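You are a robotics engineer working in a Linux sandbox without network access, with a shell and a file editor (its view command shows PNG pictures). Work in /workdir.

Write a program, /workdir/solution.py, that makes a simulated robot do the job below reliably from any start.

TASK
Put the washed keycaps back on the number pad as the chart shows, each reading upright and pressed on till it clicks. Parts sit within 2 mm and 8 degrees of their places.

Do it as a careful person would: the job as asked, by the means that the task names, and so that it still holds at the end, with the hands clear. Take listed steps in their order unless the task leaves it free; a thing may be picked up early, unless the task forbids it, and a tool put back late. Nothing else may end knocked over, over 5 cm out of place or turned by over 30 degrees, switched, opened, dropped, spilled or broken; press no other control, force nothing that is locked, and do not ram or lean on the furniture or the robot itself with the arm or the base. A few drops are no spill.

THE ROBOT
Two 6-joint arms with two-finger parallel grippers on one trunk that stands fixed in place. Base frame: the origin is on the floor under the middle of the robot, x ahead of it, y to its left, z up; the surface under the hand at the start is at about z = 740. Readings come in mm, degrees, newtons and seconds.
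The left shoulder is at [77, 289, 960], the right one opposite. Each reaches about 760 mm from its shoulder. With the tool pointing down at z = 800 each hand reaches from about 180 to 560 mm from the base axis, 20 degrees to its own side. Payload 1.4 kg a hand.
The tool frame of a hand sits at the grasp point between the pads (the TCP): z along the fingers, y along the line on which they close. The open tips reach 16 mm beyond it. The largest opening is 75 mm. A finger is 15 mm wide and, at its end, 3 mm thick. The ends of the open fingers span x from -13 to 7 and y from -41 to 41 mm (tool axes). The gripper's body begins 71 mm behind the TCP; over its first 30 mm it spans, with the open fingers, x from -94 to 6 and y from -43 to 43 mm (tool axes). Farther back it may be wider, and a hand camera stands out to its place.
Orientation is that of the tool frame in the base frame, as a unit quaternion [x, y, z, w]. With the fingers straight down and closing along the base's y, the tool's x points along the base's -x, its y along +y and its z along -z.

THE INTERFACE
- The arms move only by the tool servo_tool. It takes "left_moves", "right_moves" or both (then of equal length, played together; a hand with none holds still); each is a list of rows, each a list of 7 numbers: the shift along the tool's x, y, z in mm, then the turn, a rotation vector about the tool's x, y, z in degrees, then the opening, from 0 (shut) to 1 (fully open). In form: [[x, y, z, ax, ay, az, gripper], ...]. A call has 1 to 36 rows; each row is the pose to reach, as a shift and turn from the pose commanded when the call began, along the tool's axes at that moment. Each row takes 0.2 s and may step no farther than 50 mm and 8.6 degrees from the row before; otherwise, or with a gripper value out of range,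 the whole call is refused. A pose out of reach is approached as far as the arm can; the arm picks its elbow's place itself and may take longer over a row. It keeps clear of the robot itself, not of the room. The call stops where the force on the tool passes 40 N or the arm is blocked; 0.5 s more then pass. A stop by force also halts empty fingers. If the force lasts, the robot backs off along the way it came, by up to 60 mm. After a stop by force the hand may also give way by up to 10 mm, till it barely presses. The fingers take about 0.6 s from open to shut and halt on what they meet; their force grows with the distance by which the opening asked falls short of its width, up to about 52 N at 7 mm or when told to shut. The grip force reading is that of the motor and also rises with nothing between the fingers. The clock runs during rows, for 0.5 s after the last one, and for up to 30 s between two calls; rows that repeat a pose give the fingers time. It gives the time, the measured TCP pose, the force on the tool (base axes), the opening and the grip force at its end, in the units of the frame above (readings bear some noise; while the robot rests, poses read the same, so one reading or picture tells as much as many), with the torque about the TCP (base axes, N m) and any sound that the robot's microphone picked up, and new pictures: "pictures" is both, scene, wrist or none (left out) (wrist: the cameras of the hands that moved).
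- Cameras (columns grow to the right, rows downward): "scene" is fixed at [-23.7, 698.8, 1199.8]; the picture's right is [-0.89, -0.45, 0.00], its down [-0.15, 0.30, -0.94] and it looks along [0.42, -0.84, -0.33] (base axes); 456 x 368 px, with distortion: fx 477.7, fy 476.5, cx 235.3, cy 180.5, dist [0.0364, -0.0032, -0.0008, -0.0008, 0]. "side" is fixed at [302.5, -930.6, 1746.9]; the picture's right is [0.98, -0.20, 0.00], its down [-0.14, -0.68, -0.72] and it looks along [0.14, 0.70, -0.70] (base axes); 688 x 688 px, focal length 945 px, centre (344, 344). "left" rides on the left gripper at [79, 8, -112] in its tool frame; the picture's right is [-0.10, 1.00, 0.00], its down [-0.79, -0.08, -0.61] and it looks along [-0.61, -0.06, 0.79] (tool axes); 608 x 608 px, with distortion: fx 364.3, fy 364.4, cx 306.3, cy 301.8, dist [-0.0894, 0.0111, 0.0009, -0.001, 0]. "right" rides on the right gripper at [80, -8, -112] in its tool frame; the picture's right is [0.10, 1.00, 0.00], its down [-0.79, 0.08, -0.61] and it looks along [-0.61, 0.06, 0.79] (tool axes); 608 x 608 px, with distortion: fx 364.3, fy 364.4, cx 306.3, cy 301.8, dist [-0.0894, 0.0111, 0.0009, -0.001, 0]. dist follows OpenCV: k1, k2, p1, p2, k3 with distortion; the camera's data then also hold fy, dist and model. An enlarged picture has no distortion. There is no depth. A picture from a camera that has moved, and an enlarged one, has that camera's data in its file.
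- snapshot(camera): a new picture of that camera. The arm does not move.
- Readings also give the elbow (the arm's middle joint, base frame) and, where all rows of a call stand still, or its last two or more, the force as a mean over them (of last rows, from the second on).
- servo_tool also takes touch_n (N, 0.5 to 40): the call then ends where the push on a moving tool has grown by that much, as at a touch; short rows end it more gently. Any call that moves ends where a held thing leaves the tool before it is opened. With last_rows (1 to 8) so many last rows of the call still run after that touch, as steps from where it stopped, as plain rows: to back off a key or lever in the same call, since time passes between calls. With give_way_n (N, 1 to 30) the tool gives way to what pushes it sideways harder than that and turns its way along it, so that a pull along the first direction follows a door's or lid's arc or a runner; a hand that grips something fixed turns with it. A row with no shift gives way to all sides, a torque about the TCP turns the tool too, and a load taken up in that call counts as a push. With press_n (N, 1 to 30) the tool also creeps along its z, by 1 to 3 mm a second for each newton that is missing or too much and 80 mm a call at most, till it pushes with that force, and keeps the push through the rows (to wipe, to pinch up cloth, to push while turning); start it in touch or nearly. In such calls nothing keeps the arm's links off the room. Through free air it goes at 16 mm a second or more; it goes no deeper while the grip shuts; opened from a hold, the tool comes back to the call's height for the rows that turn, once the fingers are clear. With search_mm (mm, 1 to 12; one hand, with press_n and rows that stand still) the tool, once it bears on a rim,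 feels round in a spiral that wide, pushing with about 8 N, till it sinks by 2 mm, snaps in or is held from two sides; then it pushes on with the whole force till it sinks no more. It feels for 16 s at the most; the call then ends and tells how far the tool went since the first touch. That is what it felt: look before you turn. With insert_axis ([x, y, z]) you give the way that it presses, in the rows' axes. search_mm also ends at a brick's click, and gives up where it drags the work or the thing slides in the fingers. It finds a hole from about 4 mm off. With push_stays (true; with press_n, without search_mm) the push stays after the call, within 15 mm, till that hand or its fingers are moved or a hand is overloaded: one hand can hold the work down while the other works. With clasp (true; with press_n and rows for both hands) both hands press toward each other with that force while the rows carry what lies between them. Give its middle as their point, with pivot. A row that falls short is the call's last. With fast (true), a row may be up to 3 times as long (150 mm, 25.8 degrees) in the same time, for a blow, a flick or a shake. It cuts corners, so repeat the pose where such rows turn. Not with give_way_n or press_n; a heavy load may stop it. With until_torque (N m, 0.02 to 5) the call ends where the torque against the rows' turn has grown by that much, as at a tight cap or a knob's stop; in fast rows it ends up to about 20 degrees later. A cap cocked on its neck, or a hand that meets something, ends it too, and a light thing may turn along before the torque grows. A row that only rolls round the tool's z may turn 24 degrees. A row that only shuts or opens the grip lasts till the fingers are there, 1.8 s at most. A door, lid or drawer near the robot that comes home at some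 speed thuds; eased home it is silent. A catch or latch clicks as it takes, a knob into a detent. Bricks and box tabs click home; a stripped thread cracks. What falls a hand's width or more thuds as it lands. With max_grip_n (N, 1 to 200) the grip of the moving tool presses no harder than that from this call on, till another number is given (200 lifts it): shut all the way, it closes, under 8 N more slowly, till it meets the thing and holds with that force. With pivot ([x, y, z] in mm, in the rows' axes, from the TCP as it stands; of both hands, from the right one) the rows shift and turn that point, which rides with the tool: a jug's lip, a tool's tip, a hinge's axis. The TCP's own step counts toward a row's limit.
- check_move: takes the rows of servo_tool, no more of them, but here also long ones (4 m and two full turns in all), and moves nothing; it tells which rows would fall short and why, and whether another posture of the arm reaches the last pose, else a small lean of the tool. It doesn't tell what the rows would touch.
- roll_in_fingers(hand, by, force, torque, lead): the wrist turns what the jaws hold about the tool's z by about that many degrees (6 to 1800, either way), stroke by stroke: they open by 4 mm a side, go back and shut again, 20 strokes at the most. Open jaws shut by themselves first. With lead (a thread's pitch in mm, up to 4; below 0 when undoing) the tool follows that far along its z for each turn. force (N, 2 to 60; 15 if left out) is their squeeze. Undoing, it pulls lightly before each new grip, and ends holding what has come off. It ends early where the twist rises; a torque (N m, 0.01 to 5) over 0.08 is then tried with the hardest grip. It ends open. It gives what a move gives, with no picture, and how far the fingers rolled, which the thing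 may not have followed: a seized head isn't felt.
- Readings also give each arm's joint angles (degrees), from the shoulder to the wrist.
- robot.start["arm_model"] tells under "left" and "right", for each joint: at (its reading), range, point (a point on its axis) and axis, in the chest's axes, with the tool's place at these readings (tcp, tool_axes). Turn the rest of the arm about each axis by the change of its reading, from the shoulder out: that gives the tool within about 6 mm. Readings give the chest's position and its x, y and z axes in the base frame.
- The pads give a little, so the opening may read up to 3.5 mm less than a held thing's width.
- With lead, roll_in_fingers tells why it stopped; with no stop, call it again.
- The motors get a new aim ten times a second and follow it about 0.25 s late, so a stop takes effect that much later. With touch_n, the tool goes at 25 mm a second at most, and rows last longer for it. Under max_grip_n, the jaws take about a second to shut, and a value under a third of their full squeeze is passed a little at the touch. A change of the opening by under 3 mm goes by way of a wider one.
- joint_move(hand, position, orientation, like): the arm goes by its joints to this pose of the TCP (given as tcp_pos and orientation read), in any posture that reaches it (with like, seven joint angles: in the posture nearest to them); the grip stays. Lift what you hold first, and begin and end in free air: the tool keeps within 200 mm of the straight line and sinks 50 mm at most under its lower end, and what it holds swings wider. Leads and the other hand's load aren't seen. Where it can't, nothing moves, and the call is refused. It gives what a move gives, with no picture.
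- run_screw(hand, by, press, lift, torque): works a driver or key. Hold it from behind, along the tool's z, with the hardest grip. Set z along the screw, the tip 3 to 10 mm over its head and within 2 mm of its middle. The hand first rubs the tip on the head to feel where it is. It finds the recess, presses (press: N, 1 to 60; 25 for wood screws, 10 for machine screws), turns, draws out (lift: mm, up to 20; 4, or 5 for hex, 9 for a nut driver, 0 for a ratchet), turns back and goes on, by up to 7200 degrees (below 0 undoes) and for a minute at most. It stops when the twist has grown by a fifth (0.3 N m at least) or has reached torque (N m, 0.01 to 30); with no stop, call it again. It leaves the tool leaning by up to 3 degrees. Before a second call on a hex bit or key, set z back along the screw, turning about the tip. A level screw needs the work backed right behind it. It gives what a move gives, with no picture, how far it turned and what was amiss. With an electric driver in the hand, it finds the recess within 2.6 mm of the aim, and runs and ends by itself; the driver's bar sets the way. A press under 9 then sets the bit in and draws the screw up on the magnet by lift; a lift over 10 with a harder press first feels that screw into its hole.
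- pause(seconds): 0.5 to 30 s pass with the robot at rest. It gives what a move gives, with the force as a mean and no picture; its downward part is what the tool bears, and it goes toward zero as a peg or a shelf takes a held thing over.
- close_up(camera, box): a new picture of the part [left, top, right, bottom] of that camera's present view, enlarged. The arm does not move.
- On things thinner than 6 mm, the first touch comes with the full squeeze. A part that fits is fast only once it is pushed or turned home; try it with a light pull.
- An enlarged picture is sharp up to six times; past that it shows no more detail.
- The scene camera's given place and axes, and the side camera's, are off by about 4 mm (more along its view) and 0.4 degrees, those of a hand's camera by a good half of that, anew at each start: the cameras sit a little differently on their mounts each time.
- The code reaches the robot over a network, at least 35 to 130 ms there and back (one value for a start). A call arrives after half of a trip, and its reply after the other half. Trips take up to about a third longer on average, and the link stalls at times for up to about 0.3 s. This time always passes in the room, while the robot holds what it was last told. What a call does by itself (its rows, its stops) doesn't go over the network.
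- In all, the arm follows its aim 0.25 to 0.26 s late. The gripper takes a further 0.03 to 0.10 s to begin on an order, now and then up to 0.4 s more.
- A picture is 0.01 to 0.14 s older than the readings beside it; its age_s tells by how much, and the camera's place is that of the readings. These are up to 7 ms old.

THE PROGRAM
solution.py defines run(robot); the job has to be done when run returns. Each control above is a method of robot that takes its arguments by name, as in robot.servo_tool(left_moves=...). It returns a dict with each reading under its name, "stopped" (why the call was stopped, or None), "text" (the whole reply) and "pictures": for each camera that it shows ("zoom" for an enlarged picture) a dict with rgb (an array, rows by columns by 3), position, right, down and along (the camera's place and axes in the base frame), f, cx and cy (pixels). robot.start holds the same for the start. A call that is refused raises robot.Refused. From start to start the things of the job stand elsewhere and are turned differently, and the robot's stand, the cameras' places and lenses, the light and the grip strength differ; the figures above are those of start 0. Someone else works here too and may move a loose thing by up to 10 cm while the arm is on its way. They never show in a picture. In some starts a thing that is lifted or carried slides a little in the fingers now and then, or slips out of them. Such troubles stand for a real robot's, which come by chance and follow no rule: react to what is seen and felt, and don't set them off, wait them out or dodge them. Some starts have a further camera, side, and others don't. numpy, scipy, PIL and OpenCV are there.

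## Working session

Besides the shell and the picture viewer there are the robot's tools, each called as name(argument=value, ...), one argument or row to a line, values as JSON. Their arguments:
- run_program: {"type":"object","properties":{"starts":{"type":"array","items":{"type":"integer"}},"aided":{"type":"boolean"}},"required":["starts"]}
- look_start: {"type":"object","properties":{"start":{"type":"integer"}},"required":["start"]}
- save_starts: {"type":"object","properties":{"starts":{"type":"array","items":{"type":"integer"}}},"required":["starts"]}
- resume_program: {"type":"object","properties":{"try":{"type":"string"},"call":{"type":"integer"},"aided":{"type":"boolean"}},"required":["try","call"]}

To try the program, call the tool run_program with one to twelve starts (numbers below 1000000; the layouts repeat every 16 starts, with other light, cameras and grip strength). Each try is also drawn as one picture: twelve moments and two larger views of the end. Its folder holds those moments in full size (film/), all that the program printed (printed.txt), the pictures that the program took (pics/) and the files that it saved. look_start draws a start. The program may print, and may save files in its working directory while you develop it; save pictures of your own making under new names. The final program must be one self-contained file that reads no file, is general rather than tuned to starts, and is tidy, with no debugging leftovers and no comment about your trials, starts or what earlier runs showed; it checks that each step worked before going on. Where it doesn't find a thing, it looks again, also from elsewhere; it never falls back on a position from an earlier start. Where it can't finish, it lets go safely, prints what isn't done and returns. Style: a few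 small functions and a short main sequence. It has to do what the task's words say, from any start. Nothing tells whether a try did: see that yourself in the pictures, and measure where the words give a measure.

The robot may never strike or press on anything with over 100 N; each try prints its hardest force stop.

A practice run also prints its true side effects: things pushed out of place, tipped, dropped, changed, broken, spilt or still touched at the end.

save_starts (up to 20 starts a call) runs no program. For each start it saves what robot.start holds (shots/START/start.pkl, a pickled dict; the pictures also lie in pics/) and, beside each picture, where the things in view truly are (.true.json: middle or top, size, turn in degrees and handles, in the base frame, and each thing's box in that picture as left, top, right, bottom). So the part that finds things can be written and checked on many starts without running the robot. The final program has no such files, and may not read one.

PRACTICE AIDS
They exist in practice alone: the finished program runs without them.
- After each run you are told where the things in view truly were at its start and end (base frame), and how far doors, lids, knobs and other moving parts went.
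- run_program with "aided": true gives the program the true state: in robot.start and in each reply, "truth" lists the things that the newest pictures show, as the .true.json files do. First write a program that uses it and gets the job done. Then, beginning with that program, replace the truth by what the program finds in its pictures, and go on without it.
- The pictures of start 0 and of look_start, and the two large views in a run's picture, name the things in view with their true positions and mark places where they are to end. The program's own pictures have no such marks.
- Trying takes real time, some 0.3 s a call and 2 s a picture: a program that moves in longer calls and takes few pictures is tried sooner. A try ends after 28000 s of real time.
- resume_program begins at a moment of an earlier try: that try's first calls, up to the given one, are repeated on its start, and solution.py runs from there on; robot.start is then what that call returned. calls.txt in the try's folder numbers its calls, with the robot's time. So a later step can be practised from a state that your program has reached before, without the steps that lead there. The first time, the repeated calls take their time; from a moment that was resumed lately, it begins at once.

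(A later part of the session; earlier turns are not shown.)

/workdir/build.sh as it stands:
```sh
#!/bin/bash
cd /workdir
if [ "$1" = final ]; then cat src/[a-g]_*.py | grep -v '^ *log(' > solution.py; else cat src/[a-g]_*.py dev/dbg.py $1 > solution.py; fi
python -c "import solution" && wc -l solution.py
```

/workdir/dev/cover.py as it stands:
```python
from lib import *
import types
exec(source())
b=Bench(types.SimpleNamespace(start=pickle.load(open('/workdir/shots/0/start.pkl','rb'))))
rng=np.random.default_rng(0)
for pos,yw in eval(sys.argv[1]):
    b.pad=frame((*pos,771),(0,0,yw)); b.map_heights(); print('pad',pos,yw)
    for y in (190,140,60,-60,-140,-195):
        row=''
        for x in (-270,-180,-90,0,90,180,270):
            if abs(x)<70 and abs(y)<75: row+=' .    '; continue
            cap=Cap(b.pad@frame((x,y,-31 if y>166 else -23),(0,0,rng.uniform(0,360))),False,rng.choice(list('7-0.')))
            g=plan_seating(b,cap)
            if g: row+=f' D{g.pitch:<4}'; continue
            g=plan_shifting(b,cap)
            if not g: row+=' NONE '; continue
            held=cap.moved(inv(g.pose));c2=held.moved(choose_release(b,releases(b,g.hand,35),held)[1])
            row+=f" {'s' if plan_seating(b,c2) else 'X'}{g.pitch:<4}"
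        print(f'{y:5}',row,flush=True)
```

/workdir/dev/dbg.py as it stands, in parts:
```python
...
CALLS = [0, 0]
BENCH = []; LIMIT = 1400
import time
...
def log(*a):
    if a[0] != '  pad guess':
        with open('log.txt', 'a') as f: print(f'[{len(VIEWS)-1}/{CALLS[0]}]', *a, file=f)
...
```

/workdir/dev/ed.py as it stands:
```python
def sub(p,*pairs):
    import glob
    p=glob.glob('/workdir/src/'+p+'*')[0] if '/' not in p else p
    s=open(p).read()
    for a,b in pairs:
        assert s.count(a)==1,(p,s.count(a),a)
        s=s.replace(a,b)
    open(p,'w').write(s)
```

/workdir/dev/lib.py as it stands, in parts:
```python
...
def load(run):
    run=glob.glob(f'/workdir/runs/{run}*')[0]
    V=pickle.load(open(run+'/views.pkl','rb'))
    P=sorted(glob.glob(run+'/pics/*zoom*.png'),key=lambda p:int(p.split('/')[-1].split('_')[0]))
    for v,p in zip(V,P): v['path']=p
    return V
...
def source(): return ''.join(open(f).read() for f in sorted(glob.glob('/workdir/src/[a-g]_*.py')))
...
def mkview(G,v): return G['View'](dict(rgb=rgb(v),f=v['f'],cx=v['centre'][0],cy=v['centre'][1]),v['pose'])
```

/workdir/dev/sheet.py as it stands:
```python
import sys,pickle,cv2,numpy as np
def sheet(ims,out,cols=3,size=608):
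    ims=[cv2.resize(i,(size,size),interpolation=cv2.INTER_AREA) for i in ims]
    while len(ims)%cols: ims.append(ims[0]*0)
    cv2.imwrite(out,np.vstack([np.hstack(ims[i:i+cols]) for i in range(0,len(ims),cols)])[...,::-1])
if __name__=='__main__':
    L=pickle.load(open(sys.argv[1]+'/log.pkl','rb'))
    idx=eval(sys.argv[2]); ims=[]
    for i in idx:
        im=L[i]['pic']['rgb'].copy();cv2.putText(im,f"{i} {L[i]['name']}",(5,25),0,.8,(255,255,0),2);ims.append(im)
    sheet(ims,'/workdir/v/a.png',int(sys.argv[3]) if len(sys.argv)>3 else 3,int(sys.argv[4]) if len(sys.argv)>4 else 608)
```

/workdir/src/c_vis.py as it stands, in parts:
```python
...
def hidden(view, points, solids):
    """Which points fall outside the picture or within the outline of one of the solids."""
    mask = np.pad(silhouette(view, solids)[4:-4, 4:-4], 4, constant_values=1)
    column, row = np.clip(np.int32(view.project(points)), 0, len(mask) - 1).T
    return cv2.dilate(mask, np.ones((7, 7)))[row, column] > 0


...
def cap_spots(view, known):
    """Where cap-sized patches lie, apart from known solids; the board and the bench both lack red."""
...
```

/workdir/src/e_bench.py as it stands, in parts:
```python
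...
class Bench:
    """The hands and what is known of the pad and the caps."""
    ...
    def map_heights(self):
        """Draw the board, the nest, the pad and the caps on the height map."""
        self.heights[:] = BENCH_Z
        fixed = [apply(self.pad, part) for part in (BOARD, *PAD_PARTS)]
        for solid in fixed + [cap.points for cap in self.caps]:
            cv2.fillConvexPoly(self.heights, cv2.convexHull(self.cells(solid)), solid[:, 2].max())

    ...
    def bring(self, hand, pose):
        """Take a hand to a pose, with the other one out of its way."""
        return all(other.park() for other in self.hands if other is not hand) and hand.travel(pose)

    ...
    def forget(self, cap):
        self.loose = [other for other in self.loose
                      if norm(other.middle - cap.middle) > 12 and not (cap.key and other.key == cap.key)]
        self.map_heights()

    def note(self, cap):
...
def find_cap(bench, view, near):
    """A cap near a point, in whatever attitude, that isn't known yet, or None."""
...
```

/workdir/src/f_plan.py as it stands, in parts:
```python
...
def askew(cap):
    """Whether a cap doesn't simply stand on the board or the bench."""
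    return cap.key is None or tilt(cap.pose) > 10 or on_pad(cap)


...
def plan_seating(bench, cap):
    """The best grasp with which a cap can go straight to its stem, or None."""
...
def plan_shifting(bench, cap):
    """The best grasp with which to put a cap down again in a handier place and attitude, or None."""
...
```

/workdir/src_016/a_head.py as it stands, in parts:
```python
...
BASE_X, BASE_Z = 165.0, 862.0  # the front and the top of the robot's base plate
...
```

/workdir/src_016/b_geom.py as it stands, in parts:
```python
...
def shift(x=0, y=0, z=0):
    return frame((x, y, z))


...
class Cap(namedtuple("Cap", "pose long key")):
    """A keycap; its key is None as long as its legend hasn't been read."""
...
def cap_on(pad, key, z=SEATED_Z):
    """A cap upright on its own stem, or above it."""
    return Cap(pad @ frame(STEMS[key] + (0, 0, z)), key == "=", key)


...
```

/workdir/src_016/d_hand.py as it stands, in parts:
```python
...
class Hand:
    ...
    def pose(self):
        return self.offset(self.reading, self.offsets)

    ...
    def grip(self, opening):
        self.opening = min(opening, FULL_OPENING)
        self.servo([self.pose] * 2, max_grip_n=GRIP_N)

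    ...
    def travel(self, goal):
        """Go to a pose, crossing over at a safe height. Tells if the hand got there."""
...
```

```bash
cd /workdir/dev && python - <<'EOF'
from ed import sub
sub('e_',('''            if in_sight and bench.bring(hand, lookout):''','''            if in_sight and spot[0] > BASE_X and bench.bring(hand, lookout):'''))
EOF
cat > w6.py <<'EOF'
from lib import *
import types,time
exec(source())
def bench_at(v):
    b=Bench(types.SimpleNamespace(start=pickle.load(open('/workdir/shots/0/start.pkl','rb'))))
    b.pad=v['pad']; b.seated=set(v['seated']); b.loose=[Cap(*c) for c in v['loose']]
    for h,(o,e) in zip(b.hands,v['cal']): h.offsets,h.eye=o,e
    b.map_heights(); return b
if __name__=='__main__':
    V=load('016_start37')
    for i in (51,52,53,54,55,56,58,64):
        view=mkview(globals(),V[i]); print(i,[s.round() for s in cap_spots(view,[]) if norm(s-(610,-78,753))<150 and not hidden(view,s[None],V[i]['fingers'])[0] and s[0]>570])
    W=load('016_start52')
    for v in (V[518],W[139],W[143],W[160],W[292]):
        b=bench_at(v); c=find_cap(b,mkview(globals(),v),v['point']); b.note(c); b.forget(c)
        for k in range(3):
            t=time.time(); b.handled[c.key]+=1; g=(None if askew(c) else plan_seating(b,c)) or plan_shifting(b,c)
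            print(b.stand_y,g and (g.hand.name,g[2:],g.pose[:3,3]-c.middle,(inv(b.pad)@g.pose)[:3,1]),time.time()-t)
EOF
python w6.py
sed -i 's/            g=plan_seating(b,cap)/            b.stand_y=205; b.note(cap); b.forget(cap); g=plan_seating(b,cap)/; s/for y in (190,140,60,-60,-140,-195)/for y in (250,220,190,160)/' cover.py
for p in "[((475,-50),-90)]" "[((375,0),-90)]" "[((512,-19),-135)]" "[((425,50),-90)]"; do python cover.py "$p" > /tmp/c$RANDOM.cov & done; wait; cat /tmp/c*.cov; rm /tmp/c*.cov
```

```text
51 [array([605., -79., 753.])]
52 [array([603., -83., 753.])]
53 [array([605., -79., 753.])]
54 [array([602., -83., 753.])]
55 [array([607., -71., 753.])]
56 [array([606., -82., 753.])]
58 [array([608., -70., 753.])]
64 [array([604., -61., 753.])]
find [607.9  -81.68 753.  ] ('4', array([614.32, -78.18, 744.64]), 0) 1.45
254.0869909246888 ('right', (27.999999999999993, 40, 2.561320938754782e-06), array([ 2.52, -0.43,  3.14]), array([-0.99,  0.15, -0.  ])) 1.5918266773223877
254.0869909246888 ('right', (27.999999999999993, 45, 2.561320938754782e-06), array([ 2.44, -0.41,  3.46]), array([-0.99,  0.15, -0.  ])) 1.5408759117126465
254.0869909246888 ('right', (27.999999999999993, 40, 2.561320938754782e-06), array([ 2.52, -0.43,  3.14]), array([-0.99,  0.15, -0.  ])) 1.5391871929168701
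find [491.38 -43.85 777.  ] ('5', array([488.11, -53.73, 772.51]), 44) 1.34
205.0 ('right', (28.0, 25, 62.467351029329215), array([0.03, 2.69, 8.4 ]), array([ 0., -1.,  0.])) 1.950753927230835
205.0 ('right', (28.166294243217067, 15, 63.082942164226104), array([0.  , 2.08, 7.54]), array([ 0.01, -1.  ,  0.  ])) 1.8964061737060547
205.0 ('right', (28.166294243217067, 35, 63.82793065691772), array([0.  , 2.64, 9.11]), array([ 0.01, -1.  ,  0.  ])) 1.9536497592926025
find [491.38 -43.85 777.  ] ('5', array([487.01, -51.73, 772.35]), 44) 1.34
205.0 ('right', (27.999999999999943, 25, 64.50614161430995), array([0.02, 2.69, 8.6 ]), array([ 0.01, -1.  ,  0.01])) 2.0634241104125977
205.0 ('right', (28.140875511564786, 25, 64.27259173201666), array([0.  , 2.7 , 8.51]), array([ 0.01, -1.  ,  0.  ])) 2.4344899654388428
205.0 ('right', (27.999999999999943, 25, 64.50614161430995), array([0.02, 2.69, 8.6 ]), array([ 0.01, -1.  ,  0.01])) 2.0819220542907715
find [491.02 -67.85 777.  ] ('6', array([485.39, -72.81, 772.32]), 45) 1.36
205.0 ('right', (28.0, 20, 55.69780786912799), array([0.17, 2.69, 7.39]), array([-0.05, -1.  , -0.07])) 1.915783166885376
205.0 ('right', (28.0, 45, 57.484492967271144), array([0.08, 2.47, 9.21]), array([-0.05, -1.  , -0.07])) 1.9018449783325195
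205.0 ('right', (28.0, 10, 56.1136754046184), array([0.14, 1.4 , 6.55]), array([-0.05, -1.  , -0.07])) 1.9055323600769043
find [457.78 -83.86 772.65] ('=', array([457.57, -82.09, 773.91]), 0) 1.69
205.0 ('right', (22.000000000000014, 15, 66.83752360232484), array([ 2.07, -0.06,  4.4 ]), array([-1.  ,  0.01, -0.01])) 1.8949165344238281
205.0 ('right', (22.000000000000014, 10, 66.45007351253435), array([ 1.4 , -0.04,  4.01]), array([-1.  ,  0.01, -0.01])) 1.8970837593078613
205.0 ('right', (22.000000000000014, 15, 66.83752360232484), array([ 2.07, -0.06,  4.4 ]), array([-1.  ,  0.01, -0.01])) 1.9367454051971436
pad (375, 0) -90
  250  s35   D25   s40   s50   s40   s35   D30  
  220  D25   D30   s30   s40   s30   s25   D25  
  190  D30   D-10  D-10  D30   D25   D30   D30  
  160  D10   D10   D15   D-15  D15   D-10  D10  
pad (425, 50) -90
  250  s50   s45   s50   s50   s50   s45   s50  
  220  D25   s45   s40   s45   s50   s40   D30  
  190  D30   s30   s35   s40   s45   s40   D30  
  160  D15   s20   D20   s35   D30   s30   s25  
pad (512, -19) -135
  250  NONE  NONE  NONE  s50   s30   s25   D25  
  220  NONE  NONE  NONE  s45   s30   s25   D25  
  190  NONE  NONE  s50   s40   D20   D30   D30  
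  160  NONE  NONE  s50   s35   D20   s10   s10  
pad (475, -50) -90
  250  s50   s50   NONE  NONE  s50   s50   s50  
  220  s50   s50   s50   s50   s50   s50   s50  
  190  s50   s50   s50   s45   s45   s50   s40  
  160  s40   s40   s45   s45   s45   s35   s35  
```

```bash
cd /workdir && cat > dev/hook.py <<'EOF'

_insert = insert
STRESS = {}
def insert(bench, hand, held, ink):
    rng = STRESS.setdefault('rng', np.random.default_rng(int(abs(bench.pad[:3, 3].sum()) * 1000)))
    keys = STRESS.setdefault('keys', [rng.choice(list('56')), rng.choice(list('23%'))])
    if held.key in keys:
        keys.remove(held.key)
        off = np.array([(1, 0), (0, -1), (0.8, -0.8), (-0.8, 0.8)][rng.integers(4)]) * rng.uniform(4, 9)
        hand.travel(cap_on(bench.pad @ shift(*off), held.key, rng.uniform(12, 16)).pose @ inv(held.pose))
        log('STRESS DROP', held.key, off)
        hand.grip(hand.width + 5); hand.grip(0)
        return False
    return _insert(bench, hand, held, ink)
EOF
sed -i 's/LIMIT = 1400/LIMIT = 1150/' dev/dbg.py; ./build.sh dev/hook.py && rm -rf src_017 && cp -r src src_017; awk 'length>110' src/* | grep -v 'log('
```

```text
1218 solution.py
    options = [grasp for edge in (0, 5, -5) for grasp in grasps(bench, cap, axes, edge, 10, spare_height(cap))]
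```

run_program(
  starts=[37,64,65,66,67,68,69,70,71,72,74,77],
)

```text
start 37: the program ran to its end; ended at 1046 s after 695 calls; force stops 0; side effects: none; picture: runs/017_start37/film.png
truly, at the start (base frame, mm): seven keycap middle [525.0, 223.0, 753.0], turned -178.0 degrees; eight keycap middle [232.0, 119.0, 753.0], turned 18.0 degrees; nine keycap middle [505.0, 32.0, 753.0], turned 174.0 degrees; minus keycap middle [311.0, 207.0, 753.0], turned 93.0 degrees; four keycap middle [539.0, -92.0, 750.0], turned 99.0 degrees; five keycap middle [180.0, 114.0, 753.0], turned -62.0 degrees; six keycap middle [244.0, -226.0, 753.0], turned -118.0 degrees; plus keycap middle [392.0, -97.0, 753.0], turned 89.0 degrees; one keycap middle [252.0, -89.0, 753.0], turned 33.0 degrees; two keycap middle [498.0, 161.0, 753.0], turned 145.0 degrees; three keycap middle [555.0, -173.0, 745.0], turned 93.0 degrees; enter keycap middle [250.0, -28.0, 753.0], turned -95.0 degrees; zero keycap middle [469.0, 25.0, 753.0], turned -161.0 degrees; percent keycap middle [501.0, -219.0, 753.0], turned 19.0 degrees; point keycap middle [491.0, -121.0, 753.0], turned 108.0 degrees; number pad middle [379.0, 0.0, 759.0], turned -90.0 degrees
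truly, at the end (base frame, mm): seven keycap middle [404.0, 29.0, 772.0], turned -90.0 degrees; eight keycap middle [404.0, 10.0, 772.0], turned -89.0 degrees; nine keycap middle [404.0, -9.0, 772.0], turned -88.0 degrees; minus keycap middle [404.0, -28.0, 772.0], turned -90.0 degrees; four keycap middle [385.0, 29.0, 772.0], turned -90.0 degrees; five keycap middle [385.0, 10.0, 772.0], turned -92.0 degrees; six keycap middle [385.0, -9.0, 772.0], turned -88.0 degrees; plus keycap middle [385.0, -28.0, 772.0], turned -87.0 degrees; one keycap middle [366.0, 29.0, 772.0], turned -90.0 degrees; two keycap middle [366.0, 10.0, 772.0], turned -88.0 degrees; three keycap middle [366.0, -9.0, 772.0], turned -92.0 degrees; enter keycap middle [356.0, -28.0, 772.0], turned -90.0 degrees; zero keycap middle [347.0, 29.0, 772.0], turned -90.0 degrees; percent keycap middle [347.0, 10.0, 772.0], turned -89.0 degrees; point keycap middle [347.0, -9.0, 772.0], turned -89.0 degrees
All keycaps are pressed on.

start 64: the program ran to its end; ended at 1117 s after 738 calls; force stops 0; side effects: none; picture: runs/017_start64/film.png
truly, at the start (base frame, mm): seven keycap middle [423.0, -130.0, 753.0], turned -178.0 degrees; eight keycap middle [611.0, -96.0, 753.0], turned -146.0 degrees; nine keycap middle [490.0, -222.0, 753.0], turned 11.0 degrees; minus keycap middle [334.0, 68.0, 753.0], turned 66.0 degrees; four keycap middle [450.0, -225.0, 753.0], turned 21.0 degrees; five keycap middle [352.0, -165.0, 753.0], turned -78.0 degrees; six keycap middle [517.0, 69.0, 753.0], turned -180.0 degrees; plus keycap middle [508.0, 176.0, 753.0], turned 57.0 degrees; one keycap middle [319.0, -50.0, 753.0], turned 150.0 degrees; two keycap middle [287.0,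 18.0, 753.0], turned 65.0 degrees; three keycap middle [648.0, 19.0, 745.0], turned 88.0 degrees; enter keycap middle [440.0, -76.0, 753.0], turned -71.0 degrees; zero keycap middle [387.0, -212.0, 753.0], turned 79.0 degrees; percent keycap middle [305.0, -128.0, 753.0], turned -164.0 degrees; point keycap middle [390.0, 20.0, 753.0], turned -59.0 degrees; green work board middle [454.0, 0.0, 746.0], turned -90.0 degrees
truly, at the end (base frame, mm): seven keycap middle [504.0, 29.0, 772.0], turned -89.0 degrees; eight keycap middle [504.0, 10.0, 772.0], turned -90.0 degrees; nine keycap middle [504.0, -9.0, 772.0], turned -89.0 degrees; minus keycap middle [504.0, -28.0, 772.0], turned -88.0 degrees; four keycap middle [485.0, 29.0, 772.0], turned -90.0 degrees; five keycap middle [485.0, 10.0, 772.0], turned -88.0 degrees; six keycap middle [485.0, -9.0, 772.0], turned -88.0 degrees; plus keycap middle [485.0, -28.0, 772.0], turned -87.0 degrees; one keycap middle [466.0, 29.0, 772.0], turned -90.0 degrees; two keycap middle [466.0, 10.0, 772.0], turned -91.0 degrees; three keycap middle [466.0, -9.0, 772.0], turned -88.0 degrees; enter keycap middle [456.0, -28.0, 772.0], turned -90.0 degrees; zero keycap middle [447.0, 29.0, 772.0], turned -91.0 degrees; percent keycap middle [447.0, 10.0, 772.0], turned -90.0 degrees; point keycap middle [447.0, -9.0, 772.0], turned -90.0 degrees
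All keycaps are pressed on.

start 65: the program ran to its end; ended at 1024 s after 729 calls; force stops 0; side effects: none; picture: runs/017_start65/film.png
truly, at the start (base frame, mm): seven keycap middle [334.0, 149.0, 753.0], turned -90.0 degrees; eight keycap middle [316.0, 274.0, 753.0], turned 159.0 degrees; nine keycap middle [499.0, 293.0, 753.0], turned 52.0 degrees; minus keycap middle [480.0, 329.0, 753.0], turned 2.0 degrees; four keycap middle [577.0, 54.0, 753.0], turned 86.0 degrees; five keycap middle [335.0, -106.0, 753.0], turned 122.0 degrees; six keycap middle [574.0, -151.0, 753.0], turned 55.0 degrees; plus keycap middle [510.0, 217.0, 753.0], turned -103.0 degrees; one keycap middle [585.0, 153.0, 753.0], turned 164.0 degrees; two keycap middle [611.0, 89.0, 753.0], turned 30.0 degrees; three keycap middle [415.0, -88.0, 753.0], turned 7.0 degrees; enter keycap middle [327.0, 106.0, 753.0], turned -101.0 degrees; zero keycap middle [529.0, -124.0, 753.0], turned -10.0 degrees; percent keycap middle [395.0, 32.0, 753.0], turned -29.0 degrees; point keycap middle [324.0, 45.0, 753.0], turned -65.0 degrees; green work board middle [454.0, 100.0, 746.0], turned -90.0 degrees
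truly, at the end (base frame, mm): seven keycap middle [504.0, 128.0, 772.0], turned -90.0 degrees; eight keycap middle [504.0, 109.0, 772.0], turned -90.0 degrees; nine keycap middle [504.0, 90.0, 772.0], turned -90.0 degrees; minus keycap middle [504.0, 71.0, 772.0], turned -88.0 degrees; four keycap middle [485.0, 128.0, 772.0], turned -90.0 degrees; five keycap middle [485.0, 109.0, 772.0], turned -89.0 degrees; six keycap middle [485.0, 90.0, 772.0], turned -92.0 degrees; plus keycap middle [485.0, 71.0, 772.0], turned -90.0 degrees; one keycap middle [466.0, 128.0, 772.0], turned -90.0 degrees; two keycap middle [466.0, 109.0, 772.0], turned -88.0 degrees; three keycap middle [466.0, 90.0, 772.0], turned -87.0 degrees; enter keycap middle [456.0, 71.0, 772.0], turned -90.0 degrees; zero keycap middle [447.0, 129.0, 772.0], turned -89.0 degrees; percent keycap middle [447.0, 109.0, 772.0], turned -89.0 degrees; point keycap middle [447.0, 90.0, 772.0], turned -89.0 degrees; green work board middle [454.0, 100.0, 746.0], turned -90.0 degrees
All keycaps are pressed on.

start 66: the program ran to its end; ended at 889 s after 627 calls; force stops 0; side effects: none; picture: runs/017_start66/film.png
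truly, at the start (base frame, mm): seven keycap middle [307.0, -134.0, 753.0], turned 145.0 degrees; eight keycap middle [264.0, -58.0, 753.0], turned -155.0 degrees; nine keycap middle [394.0, -79.0, 753.0], turned -168.0 degrees; minus keycap middle [258.0, 38.0, 753.0], turned 99.0 degrees; four keycap middle [461.0, 141.0, 753.0], turned -105.0 degrees; five keycap middle [296.0, 133.0, 753.0], turned 161.0 degrees; six keycap middle [547.0, 147.0, 753.0], turned 42.0 degrees; plus keycap middle [236.0, 86.0, 753.0], turned 151.0 degrees; one keycap middle [551.0, 92.0, 753.0], turned -132.0 degrees; two keycap middle [458.0, 306.0, 753.0], turned 96.0 degrees; three keycap middle [340.0, 27.0, 753.0], turned -113.0 degrees; enter keycap middle [308.0, -47.0, 753.0], turned -159.0 degrees; zero keycap middle [356.0, 255.0, 753.0], turned 147.0 degrees; percent keycap middle [569.0, -16.0, 753.0], turned 140.0 degrees; point keycap middle [499.0, 141.0, 753.0], turned 35.0 degrees; green work board middle [404.0, 50.0, 746.0], turned -90.0 degrees
truly, at the end (base frame, mm): seven keycap middle [453.0, 79.0, 772.0], turned -90.0 degrees; eight keycap middle [453.0, 60.0, 772.0], turned -90.0 degrees; nine keycap middle [453.0, 41.0, 772.0], turned -89.0 degrees; minus keycap middle [454.0, 22.0, 772.0], turned -90.0 degrees; four keycap middle [434.0, 79.0, 772.0], turned -88.0 degrees; five keycap middle [434.0, 60.0, 772.0], turned -89.0 degrees; six keycap middle [434.0, 41.0, 772.0], turned -87.0 degrees; plus keycap middle [434.0, 22.0, 772.0], turned -87.0 degrees; one keycap middle [415.0, 79.0, 772.0], turned -90.0 degrees; two keycap middle [415.0, 60.0, 772.0], turned -89.0 degrees; three keycap middle [415.0, 41.0, 772.0], turned -89.0 degrees; enter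 keycap middle [406.0, 22.0, 772.0], turned -91.0 degrees; zero keycap middle [396.0, 79.0, 772.0], turned -90.0 degrees; percent keycap middle [396.0, 60.0, 772.0], turned -89.0 degrees; point keycap middle [396.0, 41.0, 772.0], turned -90.0 degrees
All keycaps are pressed on.

start 67: the program ran to its end; ended at 949 s after 663 calls; force stops 0; side effects: none; picture: runs/017_start67/film.png
truly, at the start (base frame, mm): seven keycap middle [343.0, -215.0, 753.0], turned -166.0 degrees; eight keycap middle [251.0, 76.0, 753.0], turned -30.0 degrees; nine keycap middle [292.0, 136.0, 753.0], turned -70.0 degrees; minus keycap middle [609.0, 66.0, 745.0], turned 179.0 degrees; four keycap middle [511.0, -73.0, 753.0], turned 168.0 degrees; five keycap middle [299.0, 172.0, 753.0], turned -17.0 degrees; six keycap middle [260.0, -43.0, 753.0], turned 33.0 degrees; plus keycap middle [345.0, -26.0, 753.0], turned -172.0 degrees; one keycap middle [273.0, -180.0, 753.0], turned 58.0 degrees; two keycap middle [442.0, 70.0, 753.0], turned -3.0 degrees; three keycap middle [549.0, -120.0, 753.0], turned -47.0 degrees; enter keycap middle [346.0, 162.0, 753.0], turned -65.0 degrees; zero keycap middle [412.0, -198.0, 753.0], turned 0.0 degrees; percent keycap middle [426.0, -156.0, 753.0], turned -85.0 degrees; point keycap middle [601.0, -82.0, 745.0], turned -57.0 degrees; green work board middle [404.0, 0.0, 746.0], turned -90.0 degrees
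truly, at the end (base frame, mm): seven keycap middle [453.0, 28.0, 772.0], turned -90.0 degrees; eight keycap middle [453.0, 9.0, 772.0], turned -87.0 degrees; nine keycap middle [453.0, -10.0, 772.0], turned -90.0 degrees; minus keycap middle [453.0, -29.0, 772.0], turned -90.0 degrees; four keycap middle [434.0, 29.0, 772.0], turned -91.0 degrees; five keycap middle [434.0, 9.0, 772.0], turned -88.0 degrees; six keycap middle [434.0, -10.0, 772.0], turned -90.0 degrees; plus keycap middle [434.0, -29.0, 772.0], turned -90.0 degrees; one keycap middle [415.0, 29.0, 772.0], turned -91.0 degrees; two keycap middle [415.0, 10.0, 772.0], turned -89.0 degrees; three keycap middle [415.0, -10.0, 772.0], turned -88.0 degrees; enter keycap middle [406.0, -29.0, 772.0], turned -91.0 degrees; zero keycap middle [396.0, 29.0, 772.0], turned -90.0 degrees; percent keycap middle [396.0, 10.0, 772.0], turned -90.0 degrees; point keycap middle [396.0, -9.0, 772.0], turned -89.0 degrees
All keycaps are pressed on.

start 68: the program ran to its end; ended at 1072 s after 691 calls; force stops 0; side effects: none; picture: runs/017_start68/film.png
truly, at the start (base frame, mm): seven keycap middle [594.0, -10.0, 753.0], turned 121.0 degrees; eight keycap middle [526.0, 208.0, 753.0], turned -25.0 degrees; nine keycap middle [340.0, -64.0, 753.0], turned -170.0 degrees; minus keycap middle [580.0, 152.0, 753.0], turned -153.0 degrees; four keycap middle [337.0, -237.0, 753.0], turned -43.0 degrees; five keycap middle [475.0, -272.0, 753.0], turned 127.0 degrees; six keycap middle [482.0, 112.0, 753.0], turned 1.0 degrees; plus keycap middle [385.0, -128.0, 753.0], turned 82.0 degrees; one keycap middle [389.0, -252.0, 753.0], turned 6.0 degrees; two keycap middle [337.0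, 142.0, 753.0], turned 131.0 degrees; three keycap middle [430.0, -153.0, 753.0], turned -35.0 degrees; enter keycap middle [659.0, 65.0, 745.0], turned -180.0 degrees; zero keycap middle [390.0, 55.0, 753.0], turned 134.0 degrees; percent keycap middle [531.0, 146.0, 753.0], turned 5.0 degrees; point keycap middle [612.0, -265.0, 753.0], turned -70.0 degrees; green work board middle [454.0, -50.0, 746.0], turned -90.0 degrees
truly, at the end (base frame, mm): seven keycap middle [504.0, -21.0, 772.0], turned -90.0 degrees; eight keycap middle [504.0, -40.0, 772.0], turned -88.0 degrees; nine keycap middle [504.0, -59.0, 772.0], turned -90.0 degrees; minus keycap middle [504.0, -78.0, 772.0], turned -91.0 degrees; four keycap middle [485.0, -21.0, 772.0], turned -90.0 degrees; five keycap middle [485.0, -40.0, 772.0], turned -90.0 degrees; six keycap middle [485.0, -59.0, 772.0], turned -90.0 degrees; plus keycap middle [485.0, -78.0, 772.0], turned -91.0 degrees; one keycap middle [466.0, -21.0, 772.0], turned -90.0 degrees; two keycap middle [466.0, -40.0, 772.0], turned -90.0 degrees; three keycap middle [466.0, -59.0, 772.0], turned -91.0 degrees; enter keycap middle [456.0, -78.0, 772.0], turned -91.0 degrees; zero keycap middle [447.0, -21.0, 772.0], turned -91.0 degrees; percent keycap middle [447.0, -40.0, 772.0], turned -87.0 degrees; point keycap middle [447.0, -59.0, 772.0], turned -89.0 degrees
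All keycaps are pressed on.

start 69: the program ran to its end; ended at 1022 s after 674 calls; force stops 0; side effects: none; picture: runs/017_start69/film.png
truly, at the start (base frame, mm): seven keycap middle [525.0, 223.0, 753.0], turned -178.0 degrees; eight keycap middle [232.0, 119.0, 753.0], turned 18.0 degrees; nine keycap middle [505.0, 32.0, 753.0], turned 174.0 degrees; minus keycap middle [311.0, 207.0, 753.0], turned 93.0 degrees; four keycap middle [539.0, -92.0, 750.0], turned 99.0 degrees; five keycap middle [180.0, 114.0, 753.0], turned -61.0 degrees; six keycap middle [244.0, -226.0, 753.0], turned -118.0 degrees; plus keycap middle [392.0, -97.0, 753.0], turned 89.0 degrees; one keycap middle [252.0, -89.0, 753.0], turned 33.0 degrees; two keycap middle [498.0, 161.0, 753.0], turned 145.0 degrees; three keycap middle [555.0, -173.0, 745.0], turned 93.0 degrees; enter keycap middle [250.0, -28.0, 753.0], turned -95.0 degrees; zero keycap middle [469.0, 25.0, 753.0], turned -161.0 degrees; percent keycap middle [501.0, -219.0, 753.0], turned 19.0 degrees; point keycap middle [491.0, -121.0, 753.0], turned 108.0 degrees; number pad middle [379.0, 0.0, 759.0], turned -90.0 degrees
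truly, at the end (base frame, mm): seven keycap middle [404.0, 29.0, 772.0], turned -91.0 degrees; eight keycap middle [404.0, 10.0, 772.0], turned -92.0 degrees; nine keycap middle [404.0, -9.0, 772.0], turned -90.0 degrees; minus keycap middle [404.0, -28.0, 772.0], turned -90.0 degrees; four keycap middle [385.0, 29.0, 772.0], turned -91.0 degrees; five keycap middle [385.0, 10.0, 772.0], turned -91.0 degrees; six keycap middle [385.0, -9.0, 772.0], turned -90.0 degrees; plus keycap middle [385.0, -28.0, 772.0], turned -89.0 degrees; one keycap middle [366.0, 29.0, 772.0], turned -90.0 degrees; two keycap middle [366.0, 10.0, 772.0], turned -88.0 degrees; three keycap middle [366.0, -9.0, 772.0], turned -90.0 degrees; enter keycap middle [356.0, -28.0, 772.0], turned -89.0 degrees; zero keycap middle [347.0, 29.0, 772.0], turned -90.0 degrees; percent keycap middle [347.0, 10.0, 772.0], turned -92.0 degrees; point keycap middle [347.0, -9.0, 772.0], turned -92.0 degrees
All keycaps are pressed on.

start 70: the program ran to its end; ended at 861 s after 624 calls; force stops 0; side effects: none; picture: runs/017_start70/film.png
truly, at the start (base frame, mm): seven keycap middle [311.0, 134.0, 753.0], turned -79.0 degrees; eight keycap middle [298.0, -43.0, 753.0], turned 118.0 degrees; nine keycap middle [454.0, 14.0, 753.0], turned 130.0 degrees; minus keycap middle [529.0, -162.0, 753.0], turned -108.0 degrees; four keycap middle [344.0, -223.0, 753.0], turned 152.0 degrees; five keycap middle [207.0, 35.0, 753.0], turned 147.0 degrees; six keycap middle [376.0, -103.0, 753.0], turned -107.0 degrees; plus keycap middle [292.0, 205.0, 753.0], turned 178.0 degrees; one keycap middle [458.0, -191.0, 753.0], turned -61.0 degrees; two keycap middle [517.0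, -110.0, 753.0], turned 31.0 degrees; three keycap middle [558.0, 176.0, 745.0], turned -46.0 degrees; enter keycap middle [255.0, 45.0, 753.0], turned -179.0 degrees; zero keycap middle [493.0, 98.0, 753.0], turned -113.0 degrees; percent keycap middle [501.0, -216.0, 753.0], turned -171.0 degrees; point keycap middle [356.0, 206.0, 753.0], turned -5.0 degrees; number pad middle [379.0, 0.0, 759.0], turned -90.0 degrees
truly, at the end (base frame, mm): seven keycap middle [403.0, 29.0, 772.0], turned -90.0 degrees; eight keycap middle [403.0, 10.0, 772.0], turned -90.0 degrees; nine keycap middle [403.0, -9.0, 772.0], turned -89.0 degrees; minus keycap middle [404.0, -28.0, 772.0], turned -90.0 degrees; four keycap middle [384.0, 29.0, 772.0], turned -90.0 degrees; five keycap middle [384.0, 10.0, 772.0], turned -88.0 degrees; six keycap middle [384.0, -9.0, 772.0], turned -91.0 degrees; plus keycap middle [384.0, -28.0, 772.0], turned -89.0 degrees; one keycap middle [365.0, 29.0, 772.0], turned -91.0 degrees; two keycap middle [365.0, 10.0, 772.0], turned -89.0 degrees; three keycap middle [365.0, -9.0, 772.0], turned -88.0 degrees; enter keycap middle [356.0, -29.0, 772.0], turned -88.0 degrees; zero keycap middle [346.0, 29.0, 772.0], turned -90.0 degrees; percent keycap middle [346.0, 10.0, 772.0], turned -88.0 degrees; point keycap middle [346.0, -10.0, 772.0], turned -89.0 degrees
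All keycaps are pressed on.

start 71: the program ran to its end; ended at 1040 s after 695 calls; force stops 0; side effects: none; picture: runs/017_start71/film.png
truly, at the start (base frame, mm): seven keycap middle [473.0, -177.0, 753.0], turned 121.0 degrees; eight keycap middle [389.0, -35.0, 753.0], turned 9.0 degrees; nine keycap middle [559.0, -39.0, 753.0], turned -21.0 degrees; minus keycap middle [513.0, 80.0, 753.0], turned -58.0 degrees; four keycap middle [292.0, -306.0, 753.0], turned 20.0 degrees; five keycap middle [528.0, -252.0, 753.0], turned -12.0 degrees; six keycap middle [519.0, -326.0, 753.0], turned 177.0 degrees; plus keycap middle [660.0, -196.0, 745.0], turned -174.0 degrees; one keycap middle [333.0, -187.0, 753.0], turned 179.0 degrees; two keycap middle [556.0, -151.0, 753.0], turned -146.0 degrees; three keycap middle [423.0, -179.0, 753.0], turned 170.0 degrees; enter keycap middle [323.0, -58.0, 753.0], turned 109.0 degrees; zero keycap middle [640.0, -146.0, 750.0], turned -105.0 degrees; percent keycap middle [445.0, 134.0, 753.0], turned 163.0 degrees; point keycap middle [359.0, -106.0, 753.0], turned 32.0 degrees; green work board middle [454.0, -100.0, 746.0], turned -90.0 degrees
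truly, at the end (base frame, mm): seven keycap middle [504.0, -71.0, 772.0], turned -90.0 degrees; eight keycap middle [504.0, -90.0, 772.0], turned -89.0 degrees; nine keycap middle [504.0, -109.0, 772.0], turned -92.0 degrees; minus keycap middle [504.0, -128.0, 772.0], turned -87.0 degrees; four keycap middle [485.0, -71.0, 772.0], turned -89.0 degrees; five keycap middle [485.0, -90.0, 772.0], turned -92.0 degrees; six keycap middle [485.0, -109.0, 772.0], turned -88.0 degrees; plus keycap middle [485.0, -128.0, 772.0], turned -89.0 degrees; one keycap middle [466.0, -71.0, 772.0], turned -92.0 degrees; two keycap middle [466.0, -90.0, 772.0], turned -90.0 degrees; three keycap middle [466.0, -109.0, 772.0], turned -93.0 degrees; enter keycap middle [456.0, -128.0, 772.0], turned -93.0 degrees; zero keycap middle [447.0, -71.0, 772.0], turned -92.0 degrees; percent keycap middle [447.0, -90.0, 772.0], turned -92.0 degrees; point keycap middle [447.0, -109.0, 772.0], turned -89.0 degrees; green work board middle [454.0, -100.0, 746.0], turned -90.0 degrees
All keycaps are pressed on.

start 72: the program ran to its end; ended at 1320 s after 844 calls; force stops 0; side effects: none; picture: runs/017_start72/film.png
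truly, at the start (base frame, mm): seven keycap middle [596.0, 129.0, 753.0], turned 135.0 degrees; eight keycap middle [571.0, 208.0, 753.0], turned 117.0 degrees; nine keycap middle [354.0, 40.0, 753.0], turned -92.0 degrees; minus keycap middle [550.0, 52.0, 753.0], turned 168.0 degrees; four keycap middle [262.0, -68.0, 753.0], turned -104.0 degrees; five keycap middle [523.0, 131.0, 753.0], turned 124.0 degrees; six keycap middle [447.0, 192.0, 753.0], turned 48.0 degrees; plus keycap middle [427.0, 123.0, 753.0], turned 79.0 degrees; one keycap middle [390.0, 12.0, 753.0], turned 56.0 degrees; two keycap middle [604.0, -160.0, 750.0], turned -114.0 degrees; three keycap middle [383.0, 69.0, 753.0], turned 27.0 degrees; enter keycap middle [490.0, 169.0, 753.0], turned -133.0 degrees; zero keycap middle [414.0, -50.0, 753.0], turned 65.0 degrees; percent keycap middle [498.0, -174.0, 753.0], turned 153.0 degrees; point keycap middle [510.0, -248.0, 752.0], turned -179.0 degrees; green work board middle [498.0, -3.0, 746.0], turned -135.0 degrees
truly, at the end (base frame, mm): seven keycap middle [554.0, -18.0, 772.0], turned -135.0 degrees; eight keycap middle [540.0, -31.0, 772.0], turned -135.0 degrees; nine keycap middle [527.0, -45.0, 772.0], turned -135.0 degrees; minus keycap middle [513.0, -58.0, 772.0], turned -135.0 degrees; four keycap middle [540.0, -4.0, 772.0], turned -135.0 degrees; five keycap middle [527.0, -18.0, 772.0], turned -136.0 degrees; six keycap middle [513.0, -31.0, 772.0], turned -135.0 degrees; plus keycap middle [500.0, -45.0, 772.0], turned -137.0 degrees; one keycap middle [527.0, 9.0, 772.0], turned -139.0 degrees; two keycap middle [513.0, -4.0, 772.0], turned -136.0 degrees; three keycap middle [500.0, -18.0, 772.0], turned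 -134.0 degrees; enter keycap middle [480.0, -24.0, 772.0], turned -133.0 degrees; zero keycap middle [513.0, 23.0, 772.0], turned -138.0 degrees; percent keycap middle [500.0, 9.0, 772.0], turned -132.0 degrees; point keycap middle [486.0, -4.0, 772.0], turned -137.0 degrees
All keycaps are pressed on.

start 74: the program ran to its end; ended at 1236 s after 788 calls; force stops 0; side effects: none; picture: runs/017_start74/film.png
truly, at the start (base frame, mm): seven keycap middle [304.0, 113.0, 753.0], turned -155.0 degrees; eight keycap middle [393.0, -133.0, 753.0], turned -174.0 degrees; nine keycap middle [510.0, 25.0, 753.0], turned -55.0 degrees; minus keycap middle [493.0, 223.0, 753.0], turned 8.0 degrees; four keycap middle [246.0, -196.0, 753.0], turned 10.0 degrees; five keycap middle [257.0, 28.0, 753.0], turned 173.0 degrees; six keycap middle [499.0, 79.0, 753.0], turned -112.0 degrees; plus keycap middle [234.0, -14.0, 753.0], turned 35.0 degrees; one keycap middle [331.0, 151.0, 753.0], turned -45.0 degrees; two keycap middle [205.0, 117.0, 753.0], turned -92.0 degrees; three keycap middle [522.0, -35.0, 753.0], turned -121.0 degrees; enter keycap middle [227.0, 239.0, 753.0], turned -43.0 degrees; zero keycap middle [314.0, 271.0, 753.0], turned -27.0 degrees; percent keycap middle [297.0, -165.0, 753.0], turned -180.0 degrees; point keycap middle [367.0, 275.0, 753.0], turned -94.0 degrees; number pad middle [379.0, 50.0, 759.0], turned -90.0 degrees
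truly, at the end (base frame, mm): seven keycap middle [403.0, 79.0, 772.0], turned -90.0 degrees; eight keycap middle [403.0, 60.0, 772.0], turned -90.0 degrees; nine keycap middle [403.0, 41.0, 772.0], turned -90.0 degrees; minus keycap middle [403.0, 22.0, 772.0], turned -90.0 degrees; four keycap middle [384.0, 79.0, 772.0], turned -90.0 degrees; five keycap middle [384.0, 60.0, 772.0], turned -89.0 degrees; six keycap middle [384.0, 41.0, 772.0], turned -90.0 degrees; plus keycap middle [384.0, 22.0, 772.0], turned -90.0 degrees; one keycap middle [365.0, 79.0, 772.0], turned -90.0 degrees; two keycap middle [365.0, 60.0, 772.0], turned -93.0 degrees; three keycap middle [365.0, 41.0, 772.0], turned -88.0 degrees; enter keycap middle [356.0, 22.0, 772.0], turned -91.0 degrees; zero keycap middle [346.0, 79.0, 772.0], turned -90.0 degrees; percent keycap middle [346.0, 60.0, 772.0], turned -89.0 degrees; point keycap middle [346.0, 41.0, 772.0], turned -89.0 degrees; number pad middle [379.0, 51.0, 759.0], turned -90.0 degrees
All keycaps are pressed on.

start 77: the program ran to its end; ended at 1250 s after 864 calls; force stops 0; side effects: none; picture: runs/017_start77/film.png
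truly, at the start (base frame, mm): seven keycap middle [631.0, 84.0, 753.0], turned -90.0 degrees; eight keycap middle [281.0, 67.0, 753.0], turned 6.0 degrees; nine keycap middle [376.0, 101.0, 753.0], turned 11.0 degrees; minus keycap middle [366.0, 272.0, 753.0], turned -83.0 degrees; four keycap middle [313.0, -163.0, 753.0], turned -16.0 degrees; five keycap middle [514.0, -207.0, 753.0], turned 116.0 degrees; six keycap middle [341.0, -203.0, 753.0], turned 75.0 degrees; plus keycap middle [350.0, -142.0, 753.0], turned 102.0 degrees; one keycap middle [548.0, -166.0, 753.0], turned -89.0 degrees; two keycap middle [534.0, 240.0, 753.0], turned 95.0 degrees; three keycap middle [625.0, 23.0, 753.0], turned -7.0 degrees; enter keycap middle [341.0, 169.0, 753.0], turned -111.0 degrees; zero keycap middle [290.0, 150.0, 753.0], turned 9.0 degrees; percent keycap middle [487.0, 243.0, 753.0], turned 33.0 degrees; point keycap middle [644.0, 174.0, 745.0], turned 167.0 degrees; green work board middle [454.0, 50.0, 746.0], turned -90.0 degrees
truly, at the end (base frame, mm): seven keycap middle [504.0, 79.0, 772.0], turned -90.0 degrees; eight keycap middle [504.0, 60.0, 772.0], turned -90.0 degrees; nine keycap middle [504.0, 41.0, 772.0], turned -90.0 degrees; minus keycap middle [504.0, 22.0, 772.0], turned -90.0 degrees; four keycap middle [485.0, 79.0, 772.0], turned -90.0 degrees; five keycap middle [485.0, 60.0, 772.0], turned -90.0 degrees; six keycap middle [485.0, 41.0, 772.0], turned -90.0 degrees; plus keycap middle [485.0, 22.0, 772.0], turned -90.0 degrees; one keycap middle [466.0, 79.0, 772.0], turned -92.0 degrees; two keycap middle [466.0, 60.0, 772.0], turned -90.0 degrees; three keycap middle [466.0, 41.0, 772.0], turned -88.0 degrees; enter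 keycap middle [456.0, 22.0, 772.0], turned -91.0 degrees; zero keycap middle [447.0, 79.0, 772.0], turned -89.0 degrees; percent keycap middle [447.0, 60.0, 772.0], turned -90.0 degrees; point keycap middle [447.0, 41.0, 772.0], turned -90.0 degrees
All keycaps are pressed on.
```

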